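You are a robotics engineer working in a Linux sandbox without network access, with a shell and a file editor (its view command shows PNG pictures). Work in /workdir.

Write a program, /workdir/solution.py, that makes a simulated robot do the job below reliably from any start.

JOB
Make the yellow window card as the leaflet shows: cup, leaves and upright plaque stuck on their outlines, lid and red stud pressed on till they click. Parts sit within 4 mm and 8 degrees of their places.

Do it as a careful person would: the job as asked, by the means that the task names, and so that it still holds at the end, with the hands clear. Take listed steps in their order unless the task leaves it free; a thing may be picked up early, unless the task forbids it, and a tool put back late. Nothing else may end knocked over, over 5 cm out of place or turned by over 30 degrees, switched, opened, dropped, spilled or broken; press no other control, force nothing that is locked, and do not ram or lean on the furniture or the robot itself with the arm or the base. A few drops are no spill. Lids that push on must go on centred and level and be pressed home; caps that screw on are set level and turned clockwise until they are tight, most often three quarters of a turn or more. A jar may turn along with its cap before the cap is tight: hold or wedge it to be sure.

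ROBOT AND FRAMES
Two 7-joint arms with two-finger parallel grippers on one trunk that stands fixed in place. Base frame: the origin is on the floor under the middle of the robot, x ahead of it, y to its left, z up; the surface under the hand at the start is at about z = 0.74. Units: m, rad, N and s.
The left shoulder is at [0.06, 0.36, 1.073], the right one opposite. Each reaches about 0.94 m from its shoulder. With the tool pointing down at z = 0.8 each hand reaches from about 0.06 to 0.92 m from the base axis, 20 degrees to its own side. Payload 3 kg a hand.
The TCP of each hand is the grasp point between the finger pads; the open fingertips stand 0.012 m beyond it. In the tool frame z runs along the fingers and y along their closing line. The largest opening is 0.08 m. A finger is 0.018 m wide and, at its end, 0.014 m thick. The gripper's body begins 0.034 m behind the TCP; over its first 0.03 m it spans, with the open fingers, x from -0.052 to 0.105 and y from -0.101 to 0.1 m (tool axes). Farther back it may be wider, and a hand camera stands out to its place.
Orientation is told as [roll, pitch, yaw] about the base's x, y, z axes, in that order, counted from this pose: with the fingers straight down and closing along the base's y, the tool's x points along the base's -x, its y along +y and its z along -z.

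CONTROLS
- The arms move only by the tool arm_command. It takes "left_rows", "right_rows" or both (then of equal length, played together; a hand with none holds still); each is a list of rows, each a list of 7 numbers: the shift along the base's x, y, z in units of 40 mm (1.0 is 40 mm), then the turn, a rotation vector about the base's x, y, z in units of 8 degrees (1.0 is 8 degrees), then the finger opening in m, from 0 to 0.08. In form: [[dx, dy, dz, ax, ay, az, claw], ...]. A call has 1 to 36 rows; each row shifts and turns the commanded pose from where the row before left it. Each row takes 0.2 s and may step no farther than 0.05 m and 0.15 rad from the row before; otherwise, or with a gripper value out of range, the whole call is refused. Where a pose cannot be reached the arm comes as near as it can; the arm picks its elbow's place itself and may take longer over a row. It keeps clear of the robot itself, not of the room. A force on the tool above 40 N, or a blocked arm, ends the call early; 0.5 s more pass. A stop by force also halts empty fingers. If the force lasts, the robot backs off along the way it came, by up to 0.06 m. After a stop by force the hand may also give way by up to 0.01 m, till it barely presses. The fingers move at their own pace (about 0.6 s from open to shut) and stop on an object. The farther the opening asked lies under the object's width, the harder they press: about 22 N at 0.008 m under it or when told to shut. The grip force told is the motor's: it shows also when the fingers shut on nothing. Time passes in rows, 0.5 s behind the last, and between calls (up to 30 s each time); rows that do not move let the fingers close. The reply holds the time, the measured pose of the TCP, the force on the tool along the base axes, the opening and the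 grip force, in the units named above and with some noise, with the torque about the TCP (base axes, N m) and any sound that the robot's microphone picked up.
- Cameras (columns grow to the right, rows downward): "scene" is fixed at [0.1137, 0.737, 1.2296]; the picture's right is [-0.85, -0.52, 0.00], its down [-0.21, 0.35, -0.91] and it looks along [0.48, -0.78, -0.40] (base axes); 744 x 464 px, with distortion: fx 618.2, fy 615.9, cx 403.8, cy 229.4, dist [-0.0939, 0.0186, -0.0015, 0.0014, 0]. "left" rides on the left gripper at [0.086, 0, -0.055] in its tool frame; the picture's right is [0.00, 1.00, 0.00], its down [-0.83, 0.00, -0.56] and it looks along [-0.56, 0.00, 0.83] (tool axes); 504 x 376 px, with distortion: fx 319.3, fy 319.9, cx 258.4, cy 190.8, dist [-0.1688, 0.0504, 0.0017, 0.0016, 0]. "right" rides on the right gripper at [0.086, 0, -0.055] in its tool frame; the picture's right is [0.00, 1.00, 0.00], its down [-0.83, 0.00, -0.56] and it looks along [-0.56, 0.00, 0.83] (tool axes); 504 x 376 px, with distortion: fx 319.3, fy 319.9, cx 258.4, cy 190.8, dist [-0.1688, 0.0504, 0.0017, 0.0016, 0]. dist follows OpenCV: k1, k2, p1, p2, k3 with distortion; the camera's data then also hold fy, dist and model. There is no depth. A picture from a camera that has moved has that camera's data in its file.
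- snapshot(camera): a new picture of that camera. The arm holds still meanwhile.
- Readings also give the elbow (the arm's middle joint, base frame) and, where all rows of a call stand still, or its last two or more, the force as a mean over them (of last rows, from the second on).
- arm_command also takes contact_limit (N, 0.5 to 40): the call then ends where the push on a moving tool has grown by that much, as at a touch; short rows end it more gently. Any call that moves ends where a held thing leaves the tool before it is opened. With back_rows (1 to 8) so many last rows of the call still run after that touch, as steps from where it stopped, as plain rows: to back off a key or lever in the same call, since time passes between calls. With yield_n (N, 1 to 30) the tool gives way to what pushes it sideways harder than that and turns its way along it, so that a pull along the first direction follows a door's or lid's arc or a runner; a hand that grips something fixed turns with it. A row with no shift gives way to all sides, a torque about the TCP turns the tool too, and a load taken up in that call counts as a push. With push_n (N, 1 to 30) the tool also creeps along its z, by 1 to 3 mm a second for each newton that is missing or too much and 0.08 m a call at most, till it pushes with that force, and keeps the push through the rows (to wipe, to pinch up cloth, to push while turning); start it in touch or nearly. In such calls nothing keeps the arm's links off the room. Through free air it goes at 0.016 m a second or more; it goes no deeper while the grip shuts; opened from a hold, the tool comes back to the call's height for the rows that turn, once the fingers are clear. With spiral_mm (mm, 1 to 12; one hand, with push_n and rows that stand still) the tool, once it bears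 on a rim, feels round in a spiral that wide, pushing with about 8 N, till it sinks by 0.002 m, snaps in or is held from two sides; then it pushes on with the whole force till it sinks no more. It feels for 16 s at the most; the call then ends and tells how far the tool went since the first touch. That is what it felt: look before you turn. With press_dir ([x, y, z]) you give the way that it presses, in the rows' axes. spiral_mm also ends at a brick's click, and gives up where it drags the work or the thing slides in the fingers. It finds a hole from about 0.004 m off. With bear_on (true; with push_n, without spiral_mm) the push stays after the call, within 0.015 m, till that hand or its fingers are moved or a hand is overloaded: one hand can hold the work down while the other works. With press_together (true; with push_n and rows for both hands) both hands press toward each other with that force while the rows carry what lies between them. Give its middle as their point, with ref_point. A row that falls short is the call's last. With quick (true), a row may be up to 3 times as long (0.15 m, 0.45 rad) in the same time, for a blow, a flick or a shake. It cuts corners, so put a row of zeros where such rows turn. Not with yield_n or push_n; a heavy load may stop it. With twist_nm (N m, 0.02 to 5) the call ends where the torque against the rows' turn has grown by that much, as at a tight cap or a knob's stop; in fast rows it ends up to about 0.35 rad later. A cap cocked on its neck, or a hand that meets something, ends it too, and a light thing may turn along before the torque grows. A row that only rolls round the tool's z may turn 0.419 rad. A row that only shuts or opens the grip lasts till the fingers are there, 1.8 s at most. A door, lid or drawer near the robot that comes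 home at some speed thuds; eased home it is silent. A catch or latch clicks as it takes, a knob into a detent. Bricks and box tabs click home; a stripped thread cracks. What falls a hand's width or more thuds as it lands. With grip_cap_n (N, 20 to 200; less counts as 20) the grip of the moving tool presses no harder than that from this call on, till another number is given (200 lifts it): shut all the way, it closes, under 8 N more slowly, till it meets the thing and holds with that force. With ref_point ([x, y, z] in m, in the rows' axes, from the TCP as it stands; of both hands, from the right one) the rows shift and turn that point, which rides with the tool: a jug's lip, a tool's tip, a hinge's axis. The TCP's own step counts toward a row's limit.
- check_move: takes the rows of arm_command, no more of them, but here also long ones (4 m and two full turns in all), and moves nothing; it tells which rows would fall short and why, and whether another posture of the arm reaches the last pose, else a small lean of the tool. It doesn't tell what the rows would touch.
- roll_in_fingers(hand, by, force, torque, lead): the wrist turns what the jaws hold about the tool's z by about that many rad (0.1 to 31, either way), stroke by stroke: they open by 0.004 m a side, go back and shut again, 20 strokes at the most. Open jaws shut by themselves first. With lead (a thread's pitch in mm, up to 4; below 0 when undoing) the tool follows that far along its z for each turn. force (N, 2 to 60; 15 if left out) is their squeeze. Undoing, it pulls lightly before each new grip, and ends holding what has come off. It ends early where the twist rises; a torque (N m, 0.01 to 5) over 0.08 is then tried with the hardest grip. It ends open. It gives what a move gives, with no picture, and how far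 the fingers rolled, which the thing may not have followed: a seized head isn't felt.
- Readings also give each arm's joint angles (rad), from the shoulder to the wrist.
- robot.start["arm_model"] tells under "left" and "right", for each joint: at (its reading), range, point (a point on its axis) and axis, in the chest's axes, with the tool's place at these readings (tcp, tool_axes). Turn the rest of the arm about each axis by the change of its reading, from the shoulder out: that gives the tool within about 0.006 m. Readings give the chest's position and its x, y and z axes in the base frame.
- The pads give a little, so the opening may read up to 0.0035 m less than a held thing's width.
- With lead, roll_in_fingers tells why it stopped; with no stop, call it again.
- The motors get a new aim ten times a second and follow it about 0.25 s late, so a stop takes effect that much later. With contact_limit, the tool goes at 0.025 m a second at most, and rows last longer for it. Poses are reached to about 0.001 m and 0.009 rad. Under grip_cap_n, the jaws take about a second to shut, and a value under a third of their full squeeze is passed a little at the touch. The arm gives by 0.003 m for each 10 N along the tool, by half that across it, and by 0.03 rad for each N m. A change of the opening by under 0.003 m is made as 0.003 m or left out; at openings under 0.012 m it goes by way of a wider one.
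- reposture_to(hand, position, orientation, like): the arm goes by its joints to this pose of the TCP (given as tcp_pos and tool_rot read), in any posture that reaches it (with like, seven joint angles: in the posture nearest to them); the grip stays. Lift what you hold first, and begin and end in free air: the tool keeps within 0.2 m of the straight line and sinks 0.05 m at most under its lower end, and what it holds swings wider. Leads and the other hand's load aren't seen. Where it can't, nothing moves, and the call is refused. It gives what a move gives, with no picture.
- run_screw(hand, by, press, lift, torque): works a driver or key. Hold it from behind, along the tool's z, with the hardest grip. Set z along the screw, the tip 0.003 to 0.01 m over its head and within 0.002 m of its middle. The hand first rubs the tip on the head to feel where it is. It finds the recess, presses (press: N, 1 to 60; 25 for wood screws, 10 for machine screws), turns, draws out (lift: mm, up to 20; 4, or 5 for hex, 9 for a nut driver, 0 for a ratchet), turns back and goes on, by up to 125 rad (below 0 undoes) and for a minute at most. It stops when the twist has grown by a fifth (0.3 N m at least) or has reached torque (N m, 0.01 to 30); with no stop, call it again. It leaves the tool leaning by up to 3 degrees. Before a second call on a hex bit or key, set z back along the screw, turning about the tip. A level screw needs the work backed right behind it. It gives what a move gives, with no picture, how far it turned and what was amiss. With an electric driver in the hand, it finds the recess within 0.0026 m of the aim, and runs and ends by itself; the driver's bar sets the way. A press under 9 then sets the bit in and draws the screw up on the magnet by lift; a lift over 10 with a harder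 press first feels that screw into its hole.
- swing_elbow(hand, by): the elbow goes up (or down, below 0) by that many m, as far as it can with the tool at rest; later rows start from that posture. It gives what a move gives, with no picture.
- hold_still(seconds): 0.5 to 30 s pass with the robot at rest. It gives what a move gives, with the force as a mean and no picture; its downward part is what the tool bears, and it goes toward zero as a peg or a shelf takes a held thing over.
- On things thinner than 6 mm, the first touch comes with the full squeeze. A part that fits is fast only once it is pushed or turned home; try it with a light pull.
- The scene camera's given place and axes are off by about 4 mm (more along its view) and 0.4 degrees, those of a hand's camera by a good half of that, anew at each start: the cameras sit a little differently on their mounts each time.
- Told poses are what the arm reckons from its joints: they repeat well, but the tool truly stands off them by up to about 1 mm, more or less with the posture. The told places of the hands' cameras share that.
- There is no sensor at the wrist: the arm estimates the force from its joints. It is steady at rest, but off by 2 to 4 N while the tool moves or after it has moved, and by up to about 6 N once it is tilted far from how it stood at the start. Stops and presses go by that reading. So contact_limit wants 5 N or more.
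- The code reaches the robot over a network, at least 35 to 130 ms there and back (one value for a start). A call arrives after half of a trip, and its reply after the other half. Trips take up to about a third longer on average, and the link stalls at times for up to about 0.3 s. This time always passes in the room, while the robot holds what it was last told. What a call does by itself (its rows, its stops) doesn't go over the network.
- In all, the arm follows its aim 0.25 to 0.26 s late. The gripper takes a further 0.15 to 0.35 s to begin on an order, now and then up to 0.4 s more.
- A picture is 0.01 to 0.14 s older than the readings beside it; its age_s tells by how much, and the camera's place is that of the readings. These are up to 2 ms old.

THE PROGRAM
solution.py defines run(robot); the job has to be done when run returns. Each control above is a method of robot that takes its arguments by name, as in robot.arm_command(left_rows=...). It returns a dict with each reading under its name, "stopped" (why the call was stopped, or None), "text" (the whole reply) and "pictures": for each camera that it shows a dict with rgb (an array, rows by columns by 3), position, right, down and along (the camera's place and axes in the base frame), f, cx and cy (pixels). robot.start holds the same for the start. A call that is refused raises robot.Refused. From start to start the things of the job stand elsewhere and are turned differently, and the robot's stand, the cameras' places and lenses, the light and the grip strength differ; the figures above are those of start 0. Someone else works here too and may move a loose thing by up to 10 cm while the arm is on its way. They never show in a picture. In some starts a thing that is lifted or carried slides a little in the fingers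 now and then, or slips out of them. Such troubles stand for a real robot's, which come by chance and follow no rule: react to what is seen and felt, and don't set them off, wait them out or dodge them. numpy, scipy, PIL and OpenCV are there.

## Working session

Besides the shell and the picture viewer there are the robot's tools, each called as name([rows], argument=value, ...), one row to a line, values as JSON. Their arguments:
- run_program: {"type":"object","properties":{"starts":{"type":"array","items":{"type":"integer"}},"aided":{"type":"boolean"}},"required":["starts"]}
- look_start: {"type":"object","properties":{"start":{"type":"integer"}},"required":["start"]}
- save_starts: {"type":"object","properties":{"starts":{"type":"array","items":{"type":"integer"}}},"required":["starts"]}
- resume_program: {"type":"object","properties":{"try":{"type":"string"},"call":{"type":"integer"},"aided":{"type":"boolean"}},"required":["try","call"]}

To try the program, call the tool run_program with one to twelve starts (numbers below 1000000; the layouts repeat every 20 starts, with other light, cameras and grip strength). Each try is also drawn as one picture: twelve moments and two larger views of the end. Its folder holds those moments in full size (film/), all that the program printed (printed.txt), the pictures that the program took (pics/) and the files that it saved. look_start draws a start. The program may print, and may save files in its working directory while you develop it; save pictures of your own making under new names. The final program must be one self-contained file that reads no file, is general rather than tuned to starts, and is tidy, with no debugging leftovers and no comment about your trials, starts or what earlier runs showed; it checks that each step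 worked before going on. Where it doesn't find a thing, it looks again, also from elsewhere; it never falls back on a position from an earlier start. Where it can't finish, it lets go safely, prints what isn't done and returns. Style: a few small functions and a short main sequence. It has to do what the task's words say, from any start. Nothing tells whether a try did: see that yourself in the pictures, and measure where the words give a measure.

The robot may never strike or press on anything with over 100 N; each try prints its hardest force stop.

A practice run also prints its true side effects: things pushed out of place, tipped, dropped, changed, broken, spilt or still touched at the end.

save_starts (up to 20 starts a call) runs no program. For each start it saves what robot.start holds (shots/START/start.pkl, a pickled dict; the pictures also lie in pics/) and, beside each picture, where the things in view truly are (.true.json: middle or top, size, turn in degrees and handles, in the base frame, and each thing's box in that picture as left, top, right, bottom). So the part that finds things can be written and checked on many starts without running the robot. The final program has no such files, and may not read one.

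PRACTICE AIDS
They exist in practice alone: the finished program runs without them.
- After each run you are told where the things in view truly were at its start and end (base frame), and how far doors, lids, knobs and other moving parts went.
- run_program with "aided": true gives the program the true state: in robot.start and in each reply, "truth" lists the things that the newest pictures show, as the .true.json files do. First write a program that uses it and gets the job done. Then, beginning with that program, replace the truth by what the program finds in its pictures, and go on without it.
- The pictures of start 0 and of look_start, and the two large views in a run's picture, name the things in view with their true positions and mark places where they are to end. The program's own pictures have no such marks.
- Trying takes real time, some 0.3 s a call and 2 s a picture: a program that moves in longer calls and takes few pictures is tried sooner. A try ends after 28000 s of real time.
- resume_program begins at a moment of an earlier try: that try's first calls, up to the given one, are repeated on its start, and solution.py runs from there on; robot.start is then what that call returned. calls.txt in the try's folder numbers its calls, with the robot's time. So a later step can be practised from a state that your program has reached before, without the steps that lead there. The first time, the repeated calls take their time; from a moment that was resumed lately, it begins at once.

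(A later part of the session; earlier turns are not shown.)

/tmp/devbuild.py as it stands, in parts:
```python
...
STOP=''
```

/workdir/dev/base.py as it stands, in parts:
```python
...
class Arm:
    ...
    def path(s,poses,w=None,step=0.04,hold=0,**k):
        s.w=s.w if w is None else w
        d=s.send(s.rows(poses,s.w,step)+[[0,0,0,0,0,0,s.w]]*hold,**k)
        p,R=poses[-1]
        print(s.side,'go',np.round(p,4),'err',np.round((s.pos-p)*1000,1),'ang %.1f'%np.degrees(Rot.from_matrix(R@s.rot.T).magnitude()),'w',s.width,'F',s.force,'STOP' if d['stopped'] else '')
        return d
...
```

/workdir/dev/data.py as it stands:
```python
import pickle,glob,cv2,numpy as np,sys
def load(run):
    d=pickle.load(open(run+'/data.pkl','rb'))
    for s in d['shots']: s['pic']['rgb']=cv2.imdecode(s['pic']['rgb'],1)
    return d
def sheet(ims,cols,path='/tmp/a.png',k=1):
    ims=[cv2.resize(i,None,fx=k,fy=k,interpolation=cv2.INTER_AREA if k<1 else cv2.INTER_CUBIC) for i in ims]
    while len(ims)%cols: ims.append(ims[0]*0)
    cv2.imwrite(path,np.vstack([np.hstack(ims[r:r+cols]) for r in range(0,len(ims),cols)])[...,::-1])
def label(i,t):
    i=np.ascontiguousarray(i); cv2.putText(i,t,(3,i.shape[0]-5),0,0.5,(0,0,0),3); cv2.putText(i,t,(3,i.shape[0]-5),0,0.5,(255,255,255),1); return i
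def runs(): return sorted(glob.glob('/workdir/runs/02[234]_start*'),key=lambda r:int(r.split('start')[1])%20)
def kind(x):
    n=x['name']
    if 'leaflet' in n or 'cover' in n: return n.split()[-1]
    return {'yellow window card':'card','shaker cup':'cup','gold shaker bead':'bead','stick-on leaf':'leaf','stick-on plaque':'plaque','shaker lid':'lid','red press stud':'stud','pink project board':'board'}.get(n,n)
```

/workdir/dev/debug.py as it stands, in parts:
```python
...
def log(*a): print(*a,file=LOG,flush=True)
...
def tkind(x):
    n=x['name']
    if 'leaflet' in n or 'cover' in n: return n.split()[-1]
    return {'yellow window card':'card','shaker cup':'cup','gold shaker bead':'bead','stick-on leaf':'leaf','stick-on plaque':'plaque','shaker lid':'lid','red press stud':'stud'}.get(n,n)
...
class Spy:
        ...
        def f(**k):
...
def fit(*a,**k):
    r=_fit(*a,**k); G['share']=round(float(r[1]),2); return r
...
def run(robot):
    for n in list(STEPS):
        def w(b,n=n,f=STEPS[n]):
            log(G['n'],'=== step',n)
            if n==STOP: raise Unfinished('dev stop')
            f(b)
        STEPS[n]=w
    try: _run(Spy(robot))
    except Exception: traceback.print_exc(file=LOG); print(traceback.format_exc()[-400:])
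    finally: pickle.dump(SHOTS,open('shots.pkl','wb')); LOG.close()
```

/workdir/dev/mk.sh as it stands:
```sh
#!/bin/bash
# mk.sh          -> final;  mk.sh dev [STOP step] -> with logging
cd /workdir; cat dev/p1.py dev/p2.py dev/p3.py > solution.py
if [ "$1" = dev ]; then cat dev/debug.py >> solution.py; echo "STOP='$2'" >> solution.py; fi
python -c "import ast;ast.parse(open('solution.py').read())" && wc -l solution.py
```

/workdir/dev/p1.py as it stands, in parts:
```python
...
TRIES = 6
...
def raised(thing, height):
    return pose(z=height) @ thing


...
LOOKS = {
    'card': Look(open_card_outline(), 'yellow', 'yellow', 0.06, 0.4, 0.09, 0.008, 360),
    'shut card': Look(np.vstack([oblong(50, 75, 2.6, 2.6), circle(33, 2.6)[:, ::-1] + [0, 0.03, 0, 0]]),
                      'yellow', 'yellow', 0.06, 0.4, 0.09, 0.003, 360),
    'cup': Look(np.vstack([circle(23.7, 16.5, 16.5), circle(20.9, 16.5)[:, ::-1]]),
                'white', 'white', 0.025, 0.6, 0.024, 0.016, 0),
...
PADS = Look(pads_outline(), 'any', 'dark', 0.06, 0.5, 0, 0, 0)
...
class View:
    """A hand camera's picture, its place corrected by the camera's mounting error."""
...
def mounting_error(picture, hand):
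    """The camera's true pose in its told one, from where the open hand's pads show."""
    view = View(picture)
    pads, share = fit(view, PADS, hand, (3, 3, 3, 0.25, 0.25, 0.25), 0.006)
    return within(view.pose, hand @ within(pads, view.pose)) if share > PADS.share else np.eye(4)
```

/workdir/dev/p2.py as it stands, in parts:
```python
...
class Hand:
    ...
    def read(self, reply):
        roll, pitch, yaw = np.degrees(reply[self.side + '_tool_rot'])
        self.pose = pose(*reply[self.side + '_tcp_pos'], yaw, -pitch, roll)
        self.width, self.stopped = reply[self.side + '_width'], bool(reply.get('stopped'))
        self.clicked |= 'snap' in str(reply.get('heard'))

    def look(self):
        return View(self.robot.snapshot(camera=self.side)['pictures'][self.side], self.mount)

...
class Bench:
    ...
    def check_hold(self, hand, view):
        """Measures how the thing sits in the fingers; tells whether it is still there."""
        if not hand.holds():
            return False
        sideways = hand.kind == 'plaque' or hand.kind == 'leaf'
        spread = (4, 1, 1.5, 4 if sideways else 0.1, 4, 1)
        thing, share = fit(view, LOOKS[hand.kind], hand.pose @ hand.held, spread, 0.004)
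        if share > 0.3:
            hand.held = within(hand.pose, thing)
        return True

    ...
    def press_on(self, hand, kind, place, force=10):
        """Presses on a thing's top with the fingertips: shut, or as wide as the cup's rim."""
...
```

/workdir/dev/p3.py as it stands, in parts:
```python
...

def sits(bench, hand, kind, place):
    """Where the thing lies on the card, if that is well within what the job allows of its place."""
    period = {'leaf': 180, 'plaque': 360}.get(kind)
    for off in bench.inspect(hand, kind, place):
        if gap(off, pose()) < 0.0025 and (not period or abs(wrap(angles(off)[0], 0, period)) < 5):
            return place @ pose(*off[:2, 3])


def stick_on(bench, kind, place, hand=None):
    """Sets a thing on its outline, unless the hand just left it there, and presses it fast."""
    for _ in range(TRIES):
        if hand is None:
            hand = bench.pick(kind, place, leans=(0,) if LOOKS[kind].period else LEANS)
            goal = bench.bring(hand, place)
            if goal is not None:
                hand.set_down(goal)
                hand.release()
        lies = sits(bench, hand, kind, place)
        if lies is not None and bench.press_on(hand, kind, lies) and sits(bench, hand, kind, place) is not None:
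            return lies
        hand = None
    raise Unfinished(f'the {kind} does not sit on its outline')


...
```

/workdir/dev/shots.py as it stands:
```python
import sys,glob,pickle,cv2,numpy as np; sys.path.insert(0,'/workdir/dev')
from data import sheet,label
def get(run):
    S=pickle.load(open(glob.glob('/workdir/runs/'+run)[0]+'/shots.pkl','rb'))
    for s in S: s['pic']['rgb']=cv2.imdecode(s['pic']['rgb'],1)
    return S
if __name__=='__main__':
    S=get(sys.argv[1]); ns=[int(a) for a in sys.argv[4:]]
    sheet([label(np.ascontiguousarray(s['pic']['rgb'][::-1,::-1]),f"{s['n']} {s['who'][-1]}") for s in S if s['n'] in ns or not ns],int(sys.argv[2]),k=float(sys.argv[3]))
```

```bash
cd /workdir; cp solution.py dev/ok035.py; grep -v "snap [lr] \|grip_cap\|contact_limit': 8" runs/035*/log.txt | cut -c1-170 | sed -n 28,200p
```

```text
75 track_card True 0.63 [620.1 -85.1 751.2][-90.2 0.7 0.1] Terr[0.1 -0.1 1.2] yaw-90.0 tilt0
75 inspect bead 0.6 [-10.8 -2.5 0.1][90.2 -0.1 0.8]Terr[-0.9 -0.3 1.0] yaw-92.0 tilt0 [8.2 -8.0 -0.1][90.2 -0.1 0.7]Terr[-0.5 -0.3 1.0] yaw14.0 tilt0
84 grasp True right bead [506.5 -82.0 750.0][-0.0 0.0 0.0] grip [ 0. -0.  0.]
86 check_hold True bead 0.85 [1.7 -0.0 -14.1][0.0 2.0 0.0] Terr[1.1 0.5 -0.2] yaw-31.0 tilt1
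86 track_card True 0.57 [620.0 -84.9 751.2][-90.0 0.6 0.1] Terr[0.0 0.2 1.2] yaw-90.0 tilt0
88 check_hold True bead 0.57 [2.1 -0.2 -14.2][-0.0 2.9 0.1] Terr[0.9 -0.0 -0.7] yaw-31.0 tilt2
88 track_card True 0.39 [620.0 -85.0 751.3][-90.0 0.4 -0.0] Terr[0.0 0.0 1.3] yaw-90.0 tilt0
95 track_card True 0.57 [620.3 -84.9 751.4][-89.9 0.4 0.0] Terr[0.3 0.2 1.4] yaw-90.0 tilt0
95 inspect bead 0.57 [-10.8 -2.4 0.0][89.9 -0.0 0.4]Terr[-0.6 0.1 1.1] yaw-92.0 tilt0 [8.4 -7.9 -0.1][89.9 -0.0 0.4]Terr[-0.2 -0.1 1.2] yaw14.0 tilt0 [3.6 8.8 -0.0][89.9 
95 === step lid
104 grasp True left lid [669.8 318.9 750.2][-0.0 0.2 -0.0] grip [ 0. -0.  0.]
106 check_hold True lid 0.03 [0.0 0.0 -14.0][0.0 -0.0 0.0] Terr[0.4 0.1 5.9] yaw56.0 tilt1
106 track_card True 0.52 [620.2 -85.0 751.2][-90.2 0.6 -0.0] Terr[0.2 0.1 1.2] yaw-90.0 tilt0
108 check_hold True lid 0.68 [-3.8 -0.1 -16.1][0.0 -1.1 -0.2] Terr[-2.9 -0.4 3.3] yaw56.0 tilt1
108 track_card True 0.32 [619.8 -84.5 751.1][-90.2 0.6 -0.0] Terr[-0.2 0.5 1.1] yaw-90.0 tilt0
110     l {'contact_limit': 6} z 0.7811 w 0.0539 F [1.0, -2.2, 3.0] stopped in row 6 (left hand): the force on the tool changed  
116 track_card True 0.61 [622.9 -84.1 751.2][-89.7 0.7 0.1] Terr[-0.1 -0.0 1.2] yaw-90.0 tilt0
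116 inspect lid 1.0 [0.1 1.3 -0.1][89.7 1.9 0.6]Terr[0.4 0.2 0.5] yaw56.0 tilt0
118     l {'contact_limit': 6} z 0.7834 w 0.0 F [-0.2, -1.3, 1.3] stopped in row 8 (left hand): the force on the tool changed  snap
119     l {'push_n': 25} z 0.7826 w 0.0 F [-5.2, 1.3, 25.0]  
122 track_card True 0.59 [623.1 -84.7 751.4][-89.8 0.3 -0.0] Terr[0.1 0.3 1.4] yaw-90.0 tilt0
122 inspect lid 1.0 [0.3 0.8 -0.1][89.8 1.4 0.2]Terr[0.8 0.1 0.5] yaw56.0 tilt0
124     l {'contact_limit': 6} z 0.7831 w 0.0 F [0.3, 0.4, 0.7] stopped in row 8 (left hand): the force on the tool changed  
125     l {'push_n': 10} z 0.7828 w 0.0 F [-0.7, 0.8, 9.6]  
128 track_card True 0.6 [624.3 -85.7 751.1][-89.8 0.3 -0.1] Terr[-0.7 0.3 1.1] yaw-90.0 tilt0
128 inspect lid 1.0 [0.3 0.8 -0.1][89.7 1.7 0.1]Terr[0.0 0.2 0.3] yaw56.0 tilt0
128 === step fold
137 grasp True right stud [453.2 -159.2 750.0][-0.0 0.0 -0.0] grip [ 0. -0.  0.]
140     r {'contact_limit': 6} z 0.7646 w 0.0161 F [-0.7, 0.5, 0.4] stopped in row 6 (right hand): the force on the tool changed 
148 track_card True 0.7 [624.4 -84.7 751.3][-89.4 0.2 -0.0] Terr[-0.6 1.3 1.3] yaw-90.0 tilt0
155     r {'contact_limit': 6} z 0.7765 w 0.0549 F [0.0, 0.7, 1.1] stopped in row 6 (right hand): the force on the tool changed 
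161 track_card True 0.72 [621.3 -29.5 751.2][-90.0 0.1 0.1] Terr[-0.7 0.5 1.2] yaw-90.0 tilt0
161 inspect lid 0.85 [1.2 0.4 -0.1][90.0 1.1 -1.5]Terr[0.5 0.5 0.4] yaw56.0 tilt0
163     r {'contact_limit': 6} z 0.7834 w 0.0 F [0.2, 1.6, 0.3] stopped in row 7 (right hand): the force on the tool changed 
164     r {'push_n': 10} z 0.7829 w 0.0 F [-1.0, 0.8, 10.2]  
167 track_card True 0.7 [622.2 -29.1 751.2][-89.9 0.2 0.1] Terr[0.2 0.9 1.2] yaw-90.0 tilt0
167 inspect lid 1.0 [1.2 0.3 -0.1][89.9 1.0 -1.2]Terr[0.5 -0.1 0.4] yaw56.0 tilt0
170 find_card [622.5 -30.3 750.9][-90.1 -0.1 0.1] Terr[0.4 -0.3 0.9] yaw-90.0 tilt0
172     l {'contact_limit': 6} z 0.7694 w 0.0 F [0.8, -1.3, 0.5]  
174     r {'contact_limit': 5} z 0.768 w 0.08 F [0.5, 0.9, -0.5] stopped in row 8 (right hand): the force on the tool changed 
175     r {'push_n': 15, 'bear_on': True} z 0.7659 w 0.0794 F [-2.8, -1.0, 15.0]  
180 === step stud
188 grasp True right stud [563.3 -208.6 750.0][-0.0 0.0 -0.0] grip [ 0. 12.  0.]
190 check_hold True stud 0.68 [-4.2 -0.6 -14.5][0.0 -10.3 0.1] Terr[1.0 -1.2 0.3] yaw140.0 tilt0
190 track_card True 0.68 [626.0 -35.1 750.9][-88.9 0.2 0.2] Terr[1.0 -1.1 0.9] yaw-89.0 tilt0
192 check_hold True stud 0.5 [-3.7 -0.8 -14.7][0.0 -11.2 0.1] Terr[0.4 -0.6 0.6] yaw141.0 tilt2
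192 track_card True 0.54 [626.0 -35.0 751.1][-89.0 0.1 0.3] Terr[1.0 -1.0 1.1] yaw-89.0 tilt0
194     r {'contact_limit': 6} z 0.7698 w 0.0158 F [0.2, 1.0, 3.9]  
195     r {'contact_limit': 25} z 0.7665 w 0.0161 F [-1.4, 1.2, 3.5] stopped in row 10 (right hand): the force on the tool change snap
200 === step first leaf
209 grasp True right leaf [681.3 -306.1 759.3][90.4 0.0 0.0] grip [ 0. -0.  0.]
211 check_hold True leaf 0.75 [0.9 -0.4 -13.7][-0.2 -0.5 0.1] Terr[0.1 -0.9 0.8] yaw-124.0 tilt0
211 track_card True 0.77 [626.1 -36.3 751.9][-89.6 0.2 0.0] Terr[0.1 -0.3 1.9] yaw-90.0 tilt0
213 check_hold True leaf 0.72 [0.6 -0.4 -13.6][-0.3 -0.3 0.0] Terr[0.3 -1.3 0.6] yaw-125.0 tilt0
213 track_card True 0.51 [625.7 -36.3 751.9][-89.6 0.3 0.1] Terr[-0.3 -0.3 1.9] yaw-90.0 tilt0
215     r {'contact_limit': 6} z 0.7675 w 0.0112 F [0.3, 0.3, 1.0] stopped in row 7 (right hand): the force on the tool changed 
221 track_card True 0.77 [626.5 -36.0 751.9][-89.6 0.4 -0.0] Terr[0.5 -1.0 1.9] yaw-90.0 tilt0
221 inspect leaf 1.0 [0.4 -0.5 -0.1][-179.8 0.3 0.2]Terr[0.8 -1.3 0.8] yaw-125.0 tilt0
223     r {'contact_limit': 6} z 0.77 w 0.0 F [-0.4, 0.0, -0.2] stopped in row 8 (right hand): the force on the tool changed 
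224     r {'push_n': 10} z 0.7698 w 0.0 F [-1.4, -0.7, 9.9]  
227 track_card True 0.77 [627.8 -35.2 751.7][-89.8 0.4 -0.1] Terr[0.8 -1.2 1.7] yaw-90.0 tilt0
227 inspect leaf 1.0 [0.4 -0.4 -0.1][-179.7 0.3 0.2]Terr[0.1 -1.4 0.7] yaw-125.0 tilt0
227 === step second leaf
235 grasp True right leaf [681.4 -236.0 759.4][90.3 0.0 0.0] grip [ 0. -0.  0.]
237 check_hold True leaf 0.72 [1.4 0.3 -13.3][-0.1 -0.3 -0.0] Terr[0.5 -0.5 -0.6] yaw125.0 tilt0
237 track_card True 0.74 [627.5 -33.1 752.4][-90.2 0.6 -0.1] Terr[-0.5 0.9 2.4] yaw-90.0 tilt0
239 check_hold True leaf 0.66 [1.1 0.3 -13.1][-0.0 -0.3 0.0] Terr[0.8 0.3 -0.3] yaw125.0 tilt1
239 track_card True 0.46 [627.1 -32.8 752.0][-89.8 0.4 -0.0] Terr[-0.9 1.2 2.0] yaw-90.0 tilt0
241     r {'contact_limit': 6} z 0.7658 w 0.0109 F [-1.1, 0.9, -0.5] stopped in row 7 (right hand): the force on the tool changed 
247 track_card True 0.75 [627.6 -33.0 752.1][-89.7 0.6 -0.1] Terr[-0.4 1.0 2.1] yaw-90.0 tilt0
247 inspect leaf 1.0 [-1.7 0.2 -0.0][179.3 0.4 -0.4]Terr[-1.1 1.3 1.3] yaw125.0 tilt0
249     r {'contact_limit': 6} z 0.7702 w 0.0 F [-0.1, 0.0, 1.0] stopped in row 8 (right hand): the force on the tool changed 
250     r {'push_n': 10} z 0.7697 w 0.0 F [-0.9, -0.3, 9.8]  
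253 track_card True 0.74 [628.7 -32.3 752.3][-89.8 0.6 -0.1] Terr[-0.3 1.8 2.3] yaw-90.0 tilt0
253 inspect leaf 1.0 [-1.6 0.1 -0.0][179.3 0.5 -0.5]Terr[-1.1 1.1 1.6] yaw125.0 tilt0
253 === step plaque
261 grasp True right plaque [599.7 -270.1 759.0][0.1 0.0 0.0] grip [ 0. -0.  0.]
263 check_hold True plaque 0.94 [0.7 -0.0 -14.5][0.0 0.9 -0.0] Terr[0.6 -0.0 -0.5] yaw-89.0 tilt0
263 track_card True 0.59 [628.3 -33.7 752.2][-89.9 0.4 -0.0] Terr[-0.7 0.3 2.2] yaw-90.0 tilt0
265 check_hold True plaque 1.0 [0.9 0.0 -14.3][0.1 1.1 -0.1] Terr[0.3 -0.2 0.4] yaw-90.0 tilt1
265 track_card True 0.32 [627.9 -33.9 752.1][-89.9 0.1 0.1] Terr[-1.1 0.1 2.1] yaw-90.0 tilt0
267     r {'contact_limit': 6} z 0.7673 w 0.0549 F [-0.1, 0.5, 1.3] stopped in row 7 (right hand): the force on the tool changed 
273 track_card True 0.73 [628.6 -33.6 752.4][-89.8 0.1 -0.1] Terr[-0.4 0.4 2.4] yaw-90.0 tilt0
273 inspect plaque 1.0 [-1.6 0.3 -0.1][0.2 0.2 0.1]Terr[-1.0 -0.5 1.5] yaw-90.0 tilt0
275     r {'contact_limit': 6} z 0.7703 w 0.0 F [0.3, 0.7, 0.5] stopped in row 8 (right hand): the force on the tool changed 
276     r {'push_n': 10} z 0.7697 w 0.0 F [-0.5, 0.0, 9.7]  
279 track_card True 0.69 [629.9 -32.9 752.3][-89.9 0.1 -0.1] Terr[-1.1 0.1 2.3] yaw-90.0 tilt0
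279 inspect plaque 1.0 [-1.7 0.5 -0.1][0.1 0.1 0.1]Terr[-0.8 -0.5 1.4] yaw-90.0 tilt0
```

View /workdir/runs/035_start200/film.png

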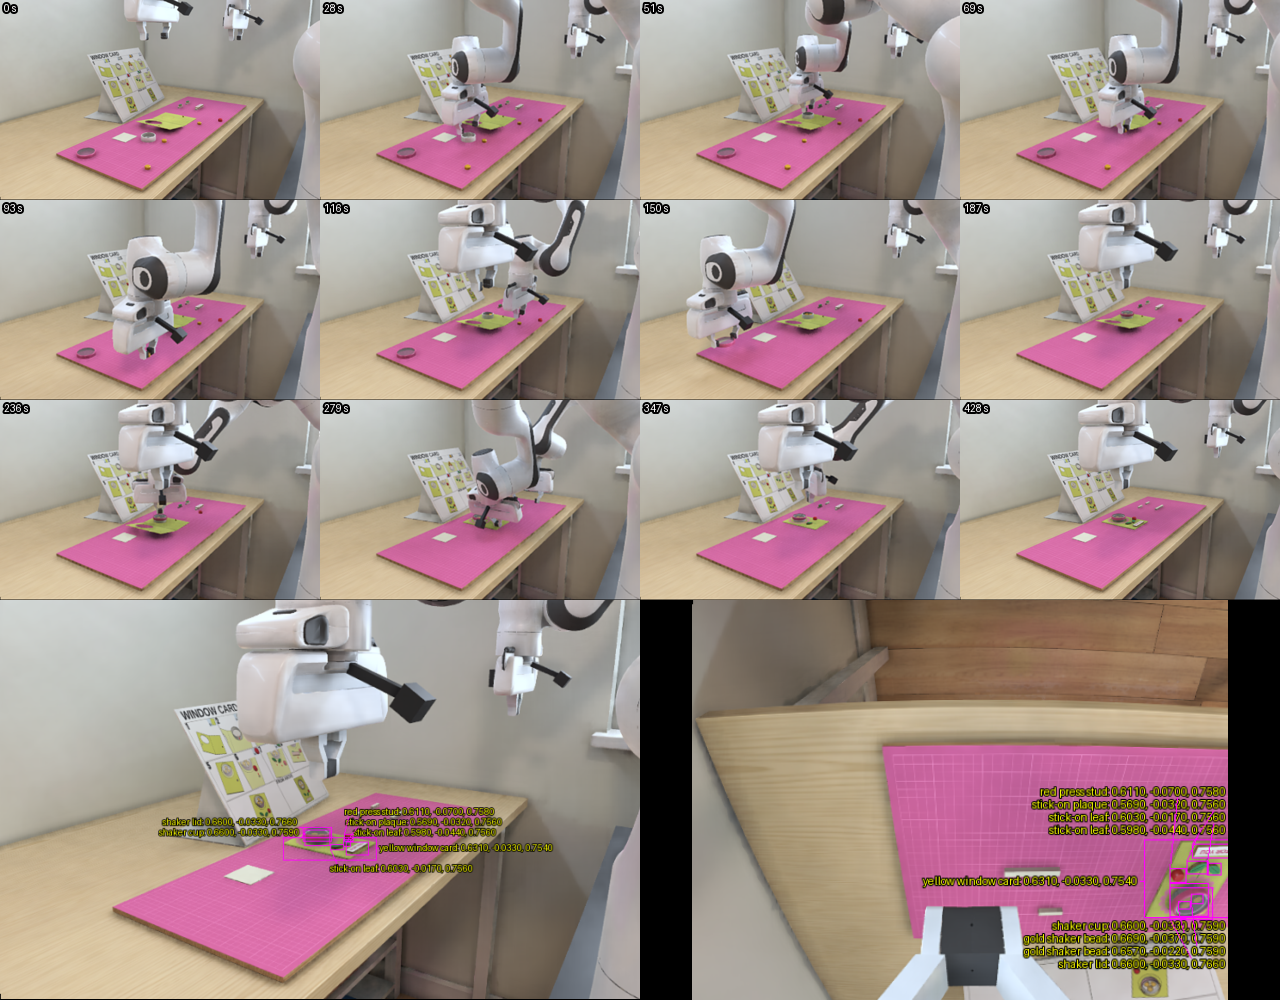

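```bash
cd /workdir
python - <<'E'
def sub(f,a,b,n=1):
    s=open(f).read(); assert s.count(a)>=1,(f,a); open(f,'w').write(s.replace(a,b,n))
p1,p2,p3='dev/p1.py','dev/p2.py','dev/p3.py'
sub(p2,'''        sideways = hand.kind == 'plaque' or hand.kind == 'leaf'
        spread = (4, 1, 1.5, 4 if sideways else 0.1, 4, 1)
        thing, share = fit(view, LOOKS[hand.kind], hand.pose @ hand.held, spread, 0.004)
        if share > 0.3:
''','''        look, held = LOOKS[hand.kind], hand.pose @ hand.held
        spread = (2, 1, 1.5, 4 if look.period else 0.1, 4, 1)
        fits = [fit(view, look, raised(held, -slid), spread, 0.004) for slid in (0, 0.003, 0.006)]
        thing, share = max(fits, key=lambda f: f[1] - 20 * np.linalg.norm((f[0] - held)[:3, 3]))
        if share > 0.3:
''')
sub(p3,'''def sits(bench, hand, kind, place):
    """Where the thing lies on the card, if that is well within what the job allows of its place."""''','''def sits(bench, hand, kind, place, limit):
    """Where the thing lies on the card, if that is within the limit of its place and not askew."""''')
sub(p3,"< 0.0025 and","< limit and")
sub(p3,'''presses it fast."""
    for _ in range(TRIES):''','''presses it fast."""
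    for limit in np.linspace(0.0023, 0.0035, TRIES):''')
sub(p3,"lies = sits(bench, hand, kind, place)","lies = sits(bench, hand, kind, place, limit)")
sub(p3,'''        if lies is not None and bench.press_on(hand, kind, lies) and sits(bench, hand, kind, place) is not None:
            return lies
''','''        if lies is not None and bench.press_on(hand, kind, lies):
            if sits(bench, hand, kind, place, limit + 0.0005) is not None:
                return lies
''')
d='dev/debug.py'
sub(d,"    finally: pickle","""    finally:
        log('END',[(tkind(x),x['centre'],x.get('yaw'),x.get('tilt')) for x in G['truth']])
        pickle""")
E
dev/mk.sh dev
```

```text
964 solution.py
```

run_program(starts=[201,202,203,205,206,207], aided=true)

```text
start 201: the program ran to its end; ended at 514 s after 289 calls; force stops 0; side effects: none; picture: runs/036_start201/film.png
truly, at the start (base frame, m): yellow window card middle [0.586, -0.028, 0.754], turned 21.0 degrees; shaker cup middle [0.475, 0.121, 0.758], turned 178.0 degrees; gold shaker bead middle [0.57, 0.112, 0.754], turned -95.0 degrees; gold shaker bead middle [0.747, -0.053, 0.754], turned 136.0 degrees; gold shaker bead middle [0.698, 0.089, 0.754], turned -53.0 degrees; stick-on leaf middle [0.68, -0.235, 0.761], turned -90.0 degrees; stick-on leaf middle [0.68, -0.305, 0.761], turned -90.0 degrees; stick-on plaque middle [0.6, -0.27, 0.761], turned -90.0 degrees; shaker lid middle [0.755, 0.253, 0.753], turned -171.0 degrees; red press stud middle [0.745, -0.275, 0.755], turned -51.0 degrees; yellow window card cover middle [0.496, -0.072, 0.76], turned to 11.0 degrees (shut 180.0, open 0.0); pink project board middle [0.59, -0.035, 0.749], turned -90.0 degrees; window card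 leaflet middle [0.876, -0.095, 0.873], turned -91.0 degrees
truly, at the end (base frame, m): yellow window card middle [0.586, -0.029, 0.754], turned 21.0 degrees; shaker cup middle [0.574, -0.001, 0.759], turned 179.0 degrees; gold shaker bead middle [0.563, 0.003, 0.762], turned -72.0 degrees; gold shaker bead middle [0.573, -0.014, 0.759], turned 133.0 degrees; gold shaker bead middle [0.583, 0.001, 0.759], turned -53.0 degrees; stick-on leaf middle [0.68, -0.235, 0.761], turned -90.0 degrees; stick-on leaf middle [0.68, -0.305, 0.761], turned -90.0 degrees; stick-on plaque middle [0.6, -0.27, 0.761], turned -90.0 degrees; shaker lid middle [0.574, -0.001, 0.767], turned -170.0 degrees; red press stud middle [0.745, -0.275, 0.755], turned -51.0 degrees; yellow window card cover middle [0.496, -0.072, 0.76], turned to 10.9 degrees (shut 180.0, open 0.0)
truly, parts that move: yellow window card cover turns from 180 (shut) to 0 (open) degrees: 11 at the start, 10.9 to 11 on the way, 10.9 at the end
Not done: lid, fold, stud, first leaf, second leaf, plaque (the lid cannot be picked up).

start 202: the program ran to its end; ended at 486 s after 331 calls; force stops 0; side effects: none; picture: runs/036_start202/film.png
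truly, at the start (base frame, m): yellow window card middle [0.683, 0.053, 0.754], turned 125.0 degrees; shaker cup middle [0.696, 0.394, 0.758], turned -10.0 degrees; gold shaker bead middle [0.862, 0.366, 0.754], turned 59.0 degrees; gold shaker bead middle [0.767, 0.312, 0.754], turned -109.0 degrees; gold shaker bead middle [0.755, 0.19, 0.754], turned -44.0 degrees; stick-on leaf middle [0.83, -0.135, 0.761], turned -90.0 degrees; stick-on leaf middle [0.83, -0.205, 0.761], turned -90.0 degrees; stick-on plaque middle [0.75, -0.17, 0.761], turned -90.0 degrees; shaker lid middle [0.593, 0.242, 0.755], turned -97.0 degrees; red press stud middle [0.675, -0.213, 0.755], turned -146.0 degrees; pink project board middle [0.74, 0.065, 0.749], turned -90.0 degrees; yellow window card cover middle [0.747, -0.023, 0.76], turned to 11.0 degrees (shut 180.0, open 0.0)
truly, at the end (base frame, m): yellow window card middle [0.675, -0.026, 0.754], turned -89.0 degrees; shaker cup middle [0.704, -0.027, 0.759], turned 141.0 degrees; gold shaker bead middle [0.704, -0.02, 0.759], turned -168.0 degrees; gold shaker bead middle [0.714, -0.032, 0.759], turned 40.0 degrees; gold shaker bead middle [0.695, -0.034, 0.759], turned 104.0 degrees; stick-on leaf middle [0.759, -0.128, 0.752], turned -52.0 degrees; stick-on leaf middle [0.647, -0.012, 0.756], turned -124.0 degrees; stick-on plaque middle [0.75, -0.17, 0.761], turned -90.0 degrees; shaker lid middle [0.704, -0.027, 0.766], turned 53.0 degrees; red press stud middle [0.656, -0.063, 0.758], turned -57.0 degrees
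truly, parts that move: yellow window card cover turns from 180 (shut) to 0 (open) degrees: 11 at the start, 10.9 to 180.1 on the way, 179.7 at the end
Not done: second leaf, plaque (the leaf cannot be picked up).

start 203: the program ran to its end; ended at 354 s after 236 calls; force stops 0; side effects: none; picture: runs/036_start203/film.png
truly, at the start (base frame, m): yellow window card middle [0.59, 0.058, 0.754], turned -8.0 degrees; shaker cup middle [0.537, 0.296, 0.758], turned -99.0 degrees; gold shaker bead middle [0.518, 0.381, 0.754], turned 140.0 degrees; gold shaker bead middle [0.561, 0.421, 0.754], turned -76.0 degrees; gold shaker bead middle [0.763, 0.331, 0.744], turned -125.0 degrees; stick-on leaf middle [0.68, -0.135, 0.761], turned -90.0 degrees; stick-on leaf middle [0.68, -0.205, 0.761], turned -90.0 degrees; stick-on plaque middle [0.6, -0.17, 0.761], turned -90.0 degrees; shaker lid middle [0.7, 0.364, 0.755], turned 28.0 degrees; red press stud middle [0.722, -0.001, 0.755], turned 100.0 degrees; yellow window card cover middle [0.491, 0.063, 0.76], turned to 11.0 degrees (shut 180.0, open 0.0); pink project board middle [0.59, 0.065, 0.749], turned -90.0 degrees; window card leaflet middle [0.928, -0.016, 0.873], turned -108.0 degrees
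truly, at the end (base frame, m): yellow window card middle [0.591, 0.058, 0.754], turned -8.0 degrees; shaker cup middle [0.594, 0.088, 0.76], turned -97.0 degrees; gold shaker bead middle [0.588, 0.088, 0.763], turned 64.0 degrees; gold shaker bead middle [0.601, 0.089, 0.759], turned -71.0 degrees; gold shaker bead middle [0.763, 0.331, 0.744], turned -125.0 degrees; stick-on leaf middle [0.68, -0.135, 0.761], turned -90.0 degrees; stick-on leaf middle [0.68, -0.205, 0.761], turned -90.0 degrees; stick-on plaque middle [0.6, -0.17, 0.761], turned -90.0 degrees; shaker lid middle [0.7, 0.364, 0.755], turned 28.0 degrees; red press stud middle [0.722, -0.001, 0.755], turned 100.0 degrees; yellow window card cover middle [0.492, 0.063, 0.76], turned to 11.0 degrees (shut 180.0, open 0.0); pink project board middle [0.59, 0.065, 0.749], turned -90.0 degrees
truly, parts that move: yellow window card cover turns from 180 (shut) to 0 (open) degrees: 11 at the start, 11 to 11 on the way, 11 at the end
Not done: beads, lid, fold, stud, first leaf, second leaf, plaque (the bead cannot be picked up).

start 205: the program ran to its end; ended at 154 s after 93 calls; force stops 0; side effects: none; picture: runs/036_start205/film.png
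truly, at the start (base frame, m): yellow window card middle [0.713, 0.065, 0.754], turned -107.0 degrees; shaker cup middle [0.559, 0.142, 0.758], turned 95.0 degrees; gold shaker bead middle [0.676, 0.322, 0.754], turned -46.0 degrees; gold shaker bead middle [0.604, 0.231, 0.754], turned -7.0 degrees; gold shaker bead middle [0.727, 0.431, 0.754], turned 29.0 degrees; stick-on leaf middle [0.78, -0.135, 0.761], turned -90.0 degrees; stick-on leaf middle [0.78, -0.205, 0.761], turned -90.0 degrees; stick-on plaque middle [0.7, -0.17, 0.761], turned -90.0 degrees; shaker lid middle [0.755, 0.281, 0.757], turned -90.0 degrees; red press stud middle [0.785, -0.287, 0.755], turned 100.0 degrees; yellow window card cover middle [0.734, 0.163, 0.76], turned to 11.0 degrees (shut 180.0, open 0.0); pink project board middle [0.69, 0.065, 0.749], turned -90.0 degrees
truly, at the end (base frame, m): yellow window card middle [0.682, 0.075, 0.754], turned -107.0 degrees; shaker cup middle [0.712, 0.066, 0.759], turned 99.0 degrees; gold shaker bead middle [0.676, 0.322, 0.754], turned -46.0 degrees; gold shaker bead middle [0.604, 0.231, 0.754], turned -7.0 degrees; gold shaker bead middle [0.727, 0.431, 0.754], turned 29.0 degrees; stick-on leaf middle [0.78, -0.135, 0.761], turned -90.0 degrees; stick-on leaf middle [0.78, -0.205, 0.761], turned -90.0 degrees; stick-on plaque middle [0.7, -0.17, 0.761], turned -90.0 degrees; shaker lid middle [0.755, 0.281, 0.757], turned -90.0 degrees; red press stud middle [0.785, -0.287, 0.755], turned 100.0 degrees; yellow window card cover middle [0.702, 0.173, 0.76], turned to 10.5 degrees (shut 180.0, open 0.0)
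truly, parts that move: yellow window card cover turns from 180 (shut) to 0 (open) degrees: 11 at the start, 10.5 to 11 on the way, 10.5 at the end
Not done: cup, beads, lid, fold, stud, first leaf, second leaf, plaque (the card is not in sight).

start 206: the program ran to its end; ended at 129 s after 98 calls; force stops 0; side effects: none; picture: runs/036_start206/film.png
truly, at the start (base frame, m): yellow window card middle [0.72, -0.135, 0.754], turned -90.0 degrees; shaker cup middle [0.57, 0.109, 0.758], turned 20.0 degrees; gold shaker bead middle [0.636, 0.131, 0.754], turned -84.0 degrees; gold shaker bead middle [0.588, -0.069, 0.754], turned -112.0 degrees; gold shaker bead middle [0.617, -0.102, 0.754], turned 75.0 degrees; stick-on leaf middle [0.78, -0.285, 0.761], turned -90.0 degrees; stick-on leaf middle [0.78, -0.355, 0.761], turned -90.0 degrees; stick-on plaque middle [0.7, -0.32, 0.761], turned -90.0 degrees; shaker lid middle [0.798, 0.078, 0.756], turned 171.0 degrees; red press stud middle [0.749, -0.211, 0.755], turned -138.0 degrees; yellow window card cover middle [0.711, -0.036, 0.76], turned to 11.0 degrees (shut 180.0, open 0.0); pink project board middle [0.69, -0.085, 0.749], turned -90.0 degrees
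truly, at the end (base frame, m): yellow window card middle [0.72, -0.135, 0.754], turned -90.0 degrees; shaker cup middle [0.57, 0.109, 0.758], turned 20.0 degrees; gold shaker bead middle [0.636, 0.131, 0.754], turned -84.0 degrees; gold shaker bead middle [0.588, -0.069, 0.754], turned -112.0 degrees; gold shaker bead middle [0.617, -0.102, 0.754], turned 75.0 degrees; stick-on leaf middle [0.78, -0.285, 0.761], turned -90.0 degrees; stick-on leaf middle [0.78, -0.355, 0.761], turned -90.0 degrees; stick-on plaque middle [0.7, -0.32, 0.761], turned -90.0 degrees; shaker lid middle [0.798, 0.078, 0.756], turned 171.0 degrees; red press stud middle [0.749, -0.211, 0.755], turned -138.0 degrees
truly, parts that move: yellow window card cover turns from 180 (shut) to 0 (open) degrees: 11 at the start, 11 to 11 on the way, 11 at the end
Not done: cup, beads, lid, fold, stud, first leaf, second leaf, plaque (the cup cannot be picked up).

start 207: the program ran to its end; ended at 442 s after 283 calls; force stops 0; side effects: none; picture: runs/036_start207/film.png
truly, at the start (base frame, m): yellow window card middle [0.546, 0.185, 0.755], turned -171.0 degrees; shaker cup middle [0.495, 0.318, 0.758], turned 45.0 degrees; gold shaker bead middle [0.419, 0.092, 0.754], turned -84.0 degrees; gold shaker bead middle [0.539, 0.442, 0.754], turned 131.0 degrees; gold shaker bead middle [0.671, 0.315, 0.754], turned 45.0 degrees; stick-on leaf middle [0.63, -0.135, 0.761], turned -90.0 degrees; stick-on leaf middle [0.63, -0.205, 0.761], turned -90.0 degrees; stick-on plaque middle [0.55, -0.17, 0.761], turned -90.0 degrees; shaker lid middle [0.64, 0.411, 0.755], turned 122.0 degrees; red press stud middle [0.713, -0.256, 0.745], turned -75.0 degrees; yellow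 window card cover middle [0.642, 0.209, 0.762], turned to 11.0 degrees (shut 180.0, open 0.0); pink project board middle [0.54, 0.065, 0.749], turned -90.0 degrees
truly, at the end (base frame, m): yellow window card middle [0.548, 0.184, 0.755], turned -171.0 degrees; shaker cup middle [0.552, 0.155, 0.76], turned 44.0 degrees; gold shaker bead middle [0.541, 0.161, 0.76], turned -85.0 degrees; gold shaker bead middle [0.561, 0.16, 0.76], turned 131.0 degrees; gold shaker bead middle [0.556, 0.144, 0.76], turned 157.0 degrees; stick-on leaf middle [0.63, -0.135, 0.761], turned -90.0 degrees; stick-on leaf middle [0.63, -0.205, 0.761], turned -90.0 degrees; stick-on plaque middle [0.55, -0.17, 0.761], turned -90.0 degrees; shaker lid middle [0.552, 0.155, 0.766], turned 123.0 degrees; yellow window card cover middle [0.644, 0.209, 0.762], turned to 11.0 degrees (shut 180.0, open 0.0); pink project board middle [0.54, 0.065, 0.749], turned -90.0 degrees
truly, parts that move: yellow window card cover turns from 180 (shut) to 0 (open) degrees: 11 at the start, 11 to 11 on the way, 11 at the end
Not done: fold, stud, first leaf, second leaf, plaque (the stud cannot be picked up).
```

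```bash
cd /workdir; cat > dev/lg.sh <<'E'
#!/bin/bash
# lg.sh RUN from to : compact log between call numbers
awk -v a=${2:-0} -v b=${3:-9999} '$1>=a && $1<=b' /workdir/runs/$1*/log.txt | grep -v "grip_cap\|snap [lr] .*bring\|snap [lr] .*inspect" | sed -e 's/stopped in row \([0-9]*\) ([a-z]* hand): the force.*chang[a-z]*/STOP\1/' -e "s/{'contact_limit': \([0-9]*\)}/c\1/" -e 's/ tilt0//g' -e 's/-0\.0/0/g; s/\b0\.0\b/0/g' | cut -c1-${4:-170}
E
chmod +x dev/lg.sh; dev/lg.sh 036_start206 0 40; echo; dev/lg.sh 036_start205 0 70
```

```text
0 === step cup
3   snap l locate/survey
5   snap l locate/survey
8   snap r locate/survey
10   snap r locate/survey
10 survey {'cup': 1, 'lid': 2, 'bead': 4, 'stud': 1, 'leaf': 2, 'plaque': 1} card [714.9 -137.8 749.0][-89.9 0.2 -0.3]
12   snap r stick_on/pick
14   snap r pick/grasp
16     r c8 z 0.7628 w 0.0659 F [-1.3, 0.1, 0] STOP5 
17 grasp False right cup [566.5 108.3 743.5][0.3 -1.0 0.1] grip [ 0. -0.  0.]
19   snap r stick_on/pick
21   snap r pick/grasp
23     r c8 z 0.7625 w 0.0659 F [-1.3, -0.6, -0.5] STOP5 
24 grasp False right cup [566.9 107.7 743.4][0.3 -1.0 -0.1] grip [10. -0.  0.]
26   snap r stick_on/pick
28   snap r pick/grasp
30     r c8 z 0.7626 w 0.0659 F [-2.4, 0, 0.4] STOP5 
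31 grasp False right cup [567.5 107.4 743.4][0.2 -0.8 -0.3] grip [20. -0.  0.]
33   snap r stick_on/pick
35   snap r pick/grasp
37     r c8 z 0.7625 w 0.0659 F [-0.7, -0.1, 0.2] STOP6 
38 grasp False right cup [566.9 107.8 743.4][0.2 -0.9 0] grip [ 0. -0.  0.]
40   snap r stick_on/pick

0 === step cup
3   snap l locate/survey
5   snap l locate/survey
8   snap r locate/survey
10   snap r locate/survey
10 survey {'cup': 1, 'lid': 2, 'bead': 3, 'stud': 1, 'leaf': 2, 'plaque': 1} card [712.9 65.2 750.7][-106.8 0.3 0]
13   snap l stick_on/pick
15   snap l pick/grasp
17     l c8 z 0.7661 w 0.066 F [-0.2, -0.7, 1.3]  
19 grasp True left cup [558.4 142.3 750.8][0 -0.4 -0.1] grip [ 0. -0.  0.]
21 check_hold True cup 0.19 [0.8 -0.1 -15.5][0 0.7 -0.2] Terr[0.4 0.4 -0.1] yaw98.0 tilt1
21 track_card True 0.58 [713.3 65.6 750.9][-106.9 0.6 -0.1] Terr[0.4 0.6 0.9] yaw-107.0
23 check_hold True cup 0.19 [0.3 -0.3 -15.3][0 0.6 0] Terr[-0.2 0.1 0.4] yaw98.0
23 track_card True 0.26 [713.1 65.4 751.1][-106.9 0.4 -0.1] Terr[0.1 0.4 1.1] yaw-107.0
25     l c6 z 0.7667 w 0.0474 F [0.4, -1.2, 0.5] STOP7  
31 track_card True 0.68 [713.3 65.6 751.5][-106.9 0.6 -0.1] Terr[0.4 0.7 1.5] yaw-107.0
31 inspect cup 0.99 [0.2 0.3 -0.2][106.9 -0.2 0.1]Terr[-0.7 0.7 0.5] yaw98.0
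33     l c6 z 0.7797 w 0.0363 F [-0.1, 1.1, 4.0]  
36   snap l stick_on/pick
38   snap l pick/grasp
40     l c8 z 0.7674 w 0.0663 F [0.6, 0, -1.7]  
43 grasp True left cup [742.8 56.7 751.7][0 -0.1 -0.5] grip [ 0. -0.  0.]
45 check_hold True cup 0.21 [1.1 -0.1 -15.7][0 0.5 0] Terr[1.1 0.4 0.2] yaw101.0 tilt1
45 track_card False 0.07 [713.3 65.6 751.5][-106.9 0.6 -0.1] Terr[1.4 1.7 -74.5] yaw-104.0 tilt1
49   snap l find_card/survey
51   snap l find_card/survey
54   snap r find_card/survey
56   snap r find_card/survey
56 survey {'cup': 0, 'lid': 0, 'bead': 2, 'stud': 1, 'leaf': 2, 'plaque': 1} card [713.3 65.6 751.5][-106.9 0.6 -0.1]
61   snap l find_card/survey
63   snap l find_card/survey
66   snap r find_card/survey
68   snap r find_card/survey
68 survey {'cup': 0, 'lid': 0, 'bead': 2, 'stud': 1, 'leaf': 2, 'plaque': 1} card [713.3 65.6 751.5][-106.9 0.6 -0.1]
```

```bash
cd /workdir; cat > /tmp/m.py <<'E'
import sys,glob; sys.path.insert(0,'/workdir/dev')
from shots import get
import numpy as np
exec(open('/workdir/dev/p1.py').read())
np.set_printoptions(precision=2,suppress=True)
for r in sorted(glob.glob('/workdir/runs/03[56]*')):
    S=get(r.split('/')[-1]); 
    for side in('left','right'):
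        s=next(s for s in S if s['side']==side)
        m=s['mount']; 
        v=View(s['pic']); pads,share=fit(v,PADS,s['pose'],(3,3,3,.25,.25,.25),.006)
        m2=mounting_error(s['pic'],s['pose'])
        print(r[-3:],side,m[:3,3]*1000,Rotation.from_matrix(m[:3,:3]).as_rotvec(degrees=True),'survey pic:',round(share,2),m2[:3,3]*1000)
E
python /tmp/m.py; ls runs/036_start206/pics | head -5
```

```text
200 left [-0.02  0.3  -1.9 ] [ 0.01 -0.09 -0.19] survey pic: 1.0 [-0.43  0.14 -1.83]
200 right [-1.69 -2.21 -1.98] [0.02 0.09 0.23] survey pic: 1.0 [-1.37 -2.27 -2.04]
201 left [-0.13  0.55  2.98] [ 0.    0.01 -0.04] survey pic: 1.0 [-0.32  0.83  2.93]
201 right [ 0.82  2.7  -2.04] [ 0.01  0.   -0.02] survey pic: 1.0 [ 0.35  3.04 -2.2 ]
202 left [-1.09 -0.15 -4.67] [-0.01 -0.08 -0.21] survey pic: 1.0 [-1.17  0.02 -4.59]
202 right [-0.85  3.52  0.61] [ 0.03 -0.04 -0.05] survey pic: 0.99 [-1.07  3.53  0.6 ]
203 left [ 0.08 -0.9  -1.43] [-0.02 -0.04 -0.1 ] survey pic: 1.0 [-0.05 -0.7  -1.44]
203 right [ 0.63  2.82 -2.56] [ 0.   -0.03 -0.02] survey pic: 0.99 [ 0.48  2.41 -2.97]
205 left [-0.49  1.29 -0.78] [-0.02 -0.08 -0.18] survey pic: 1.0 [-0.66  1.19 -1.17]
205 right [ 2.82  2.68 -4.2 ] [-0.01 -0.   -0.06] survey pic: 1.0 [ 2.56  2.87 -4.36]
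206 left [ 1.09 -2.83 -5.76] [ 0.01 -0.03 -0.12] survey pic: 1.0 [ 0.77 -2.89 -5.3 ]
206 right [0. 0. 0.] [0. 0. 0.] survey pic: 0.22 [0. 0. 0.]
207 left [ 1.16 -0.9   2.74] [0.02 0.05 0.11] survey pic: 1.0 [ 0.68 -0.85  2.48]
207 right [ 4.15 -2.14 -1.2 ] [0.02 0.03 0.08] survey pic: 0.99 [ 4.03 -2.24 -1.69]
000_left.json
000_left.png
000_right.json
000_right.png
000_scene.json
```

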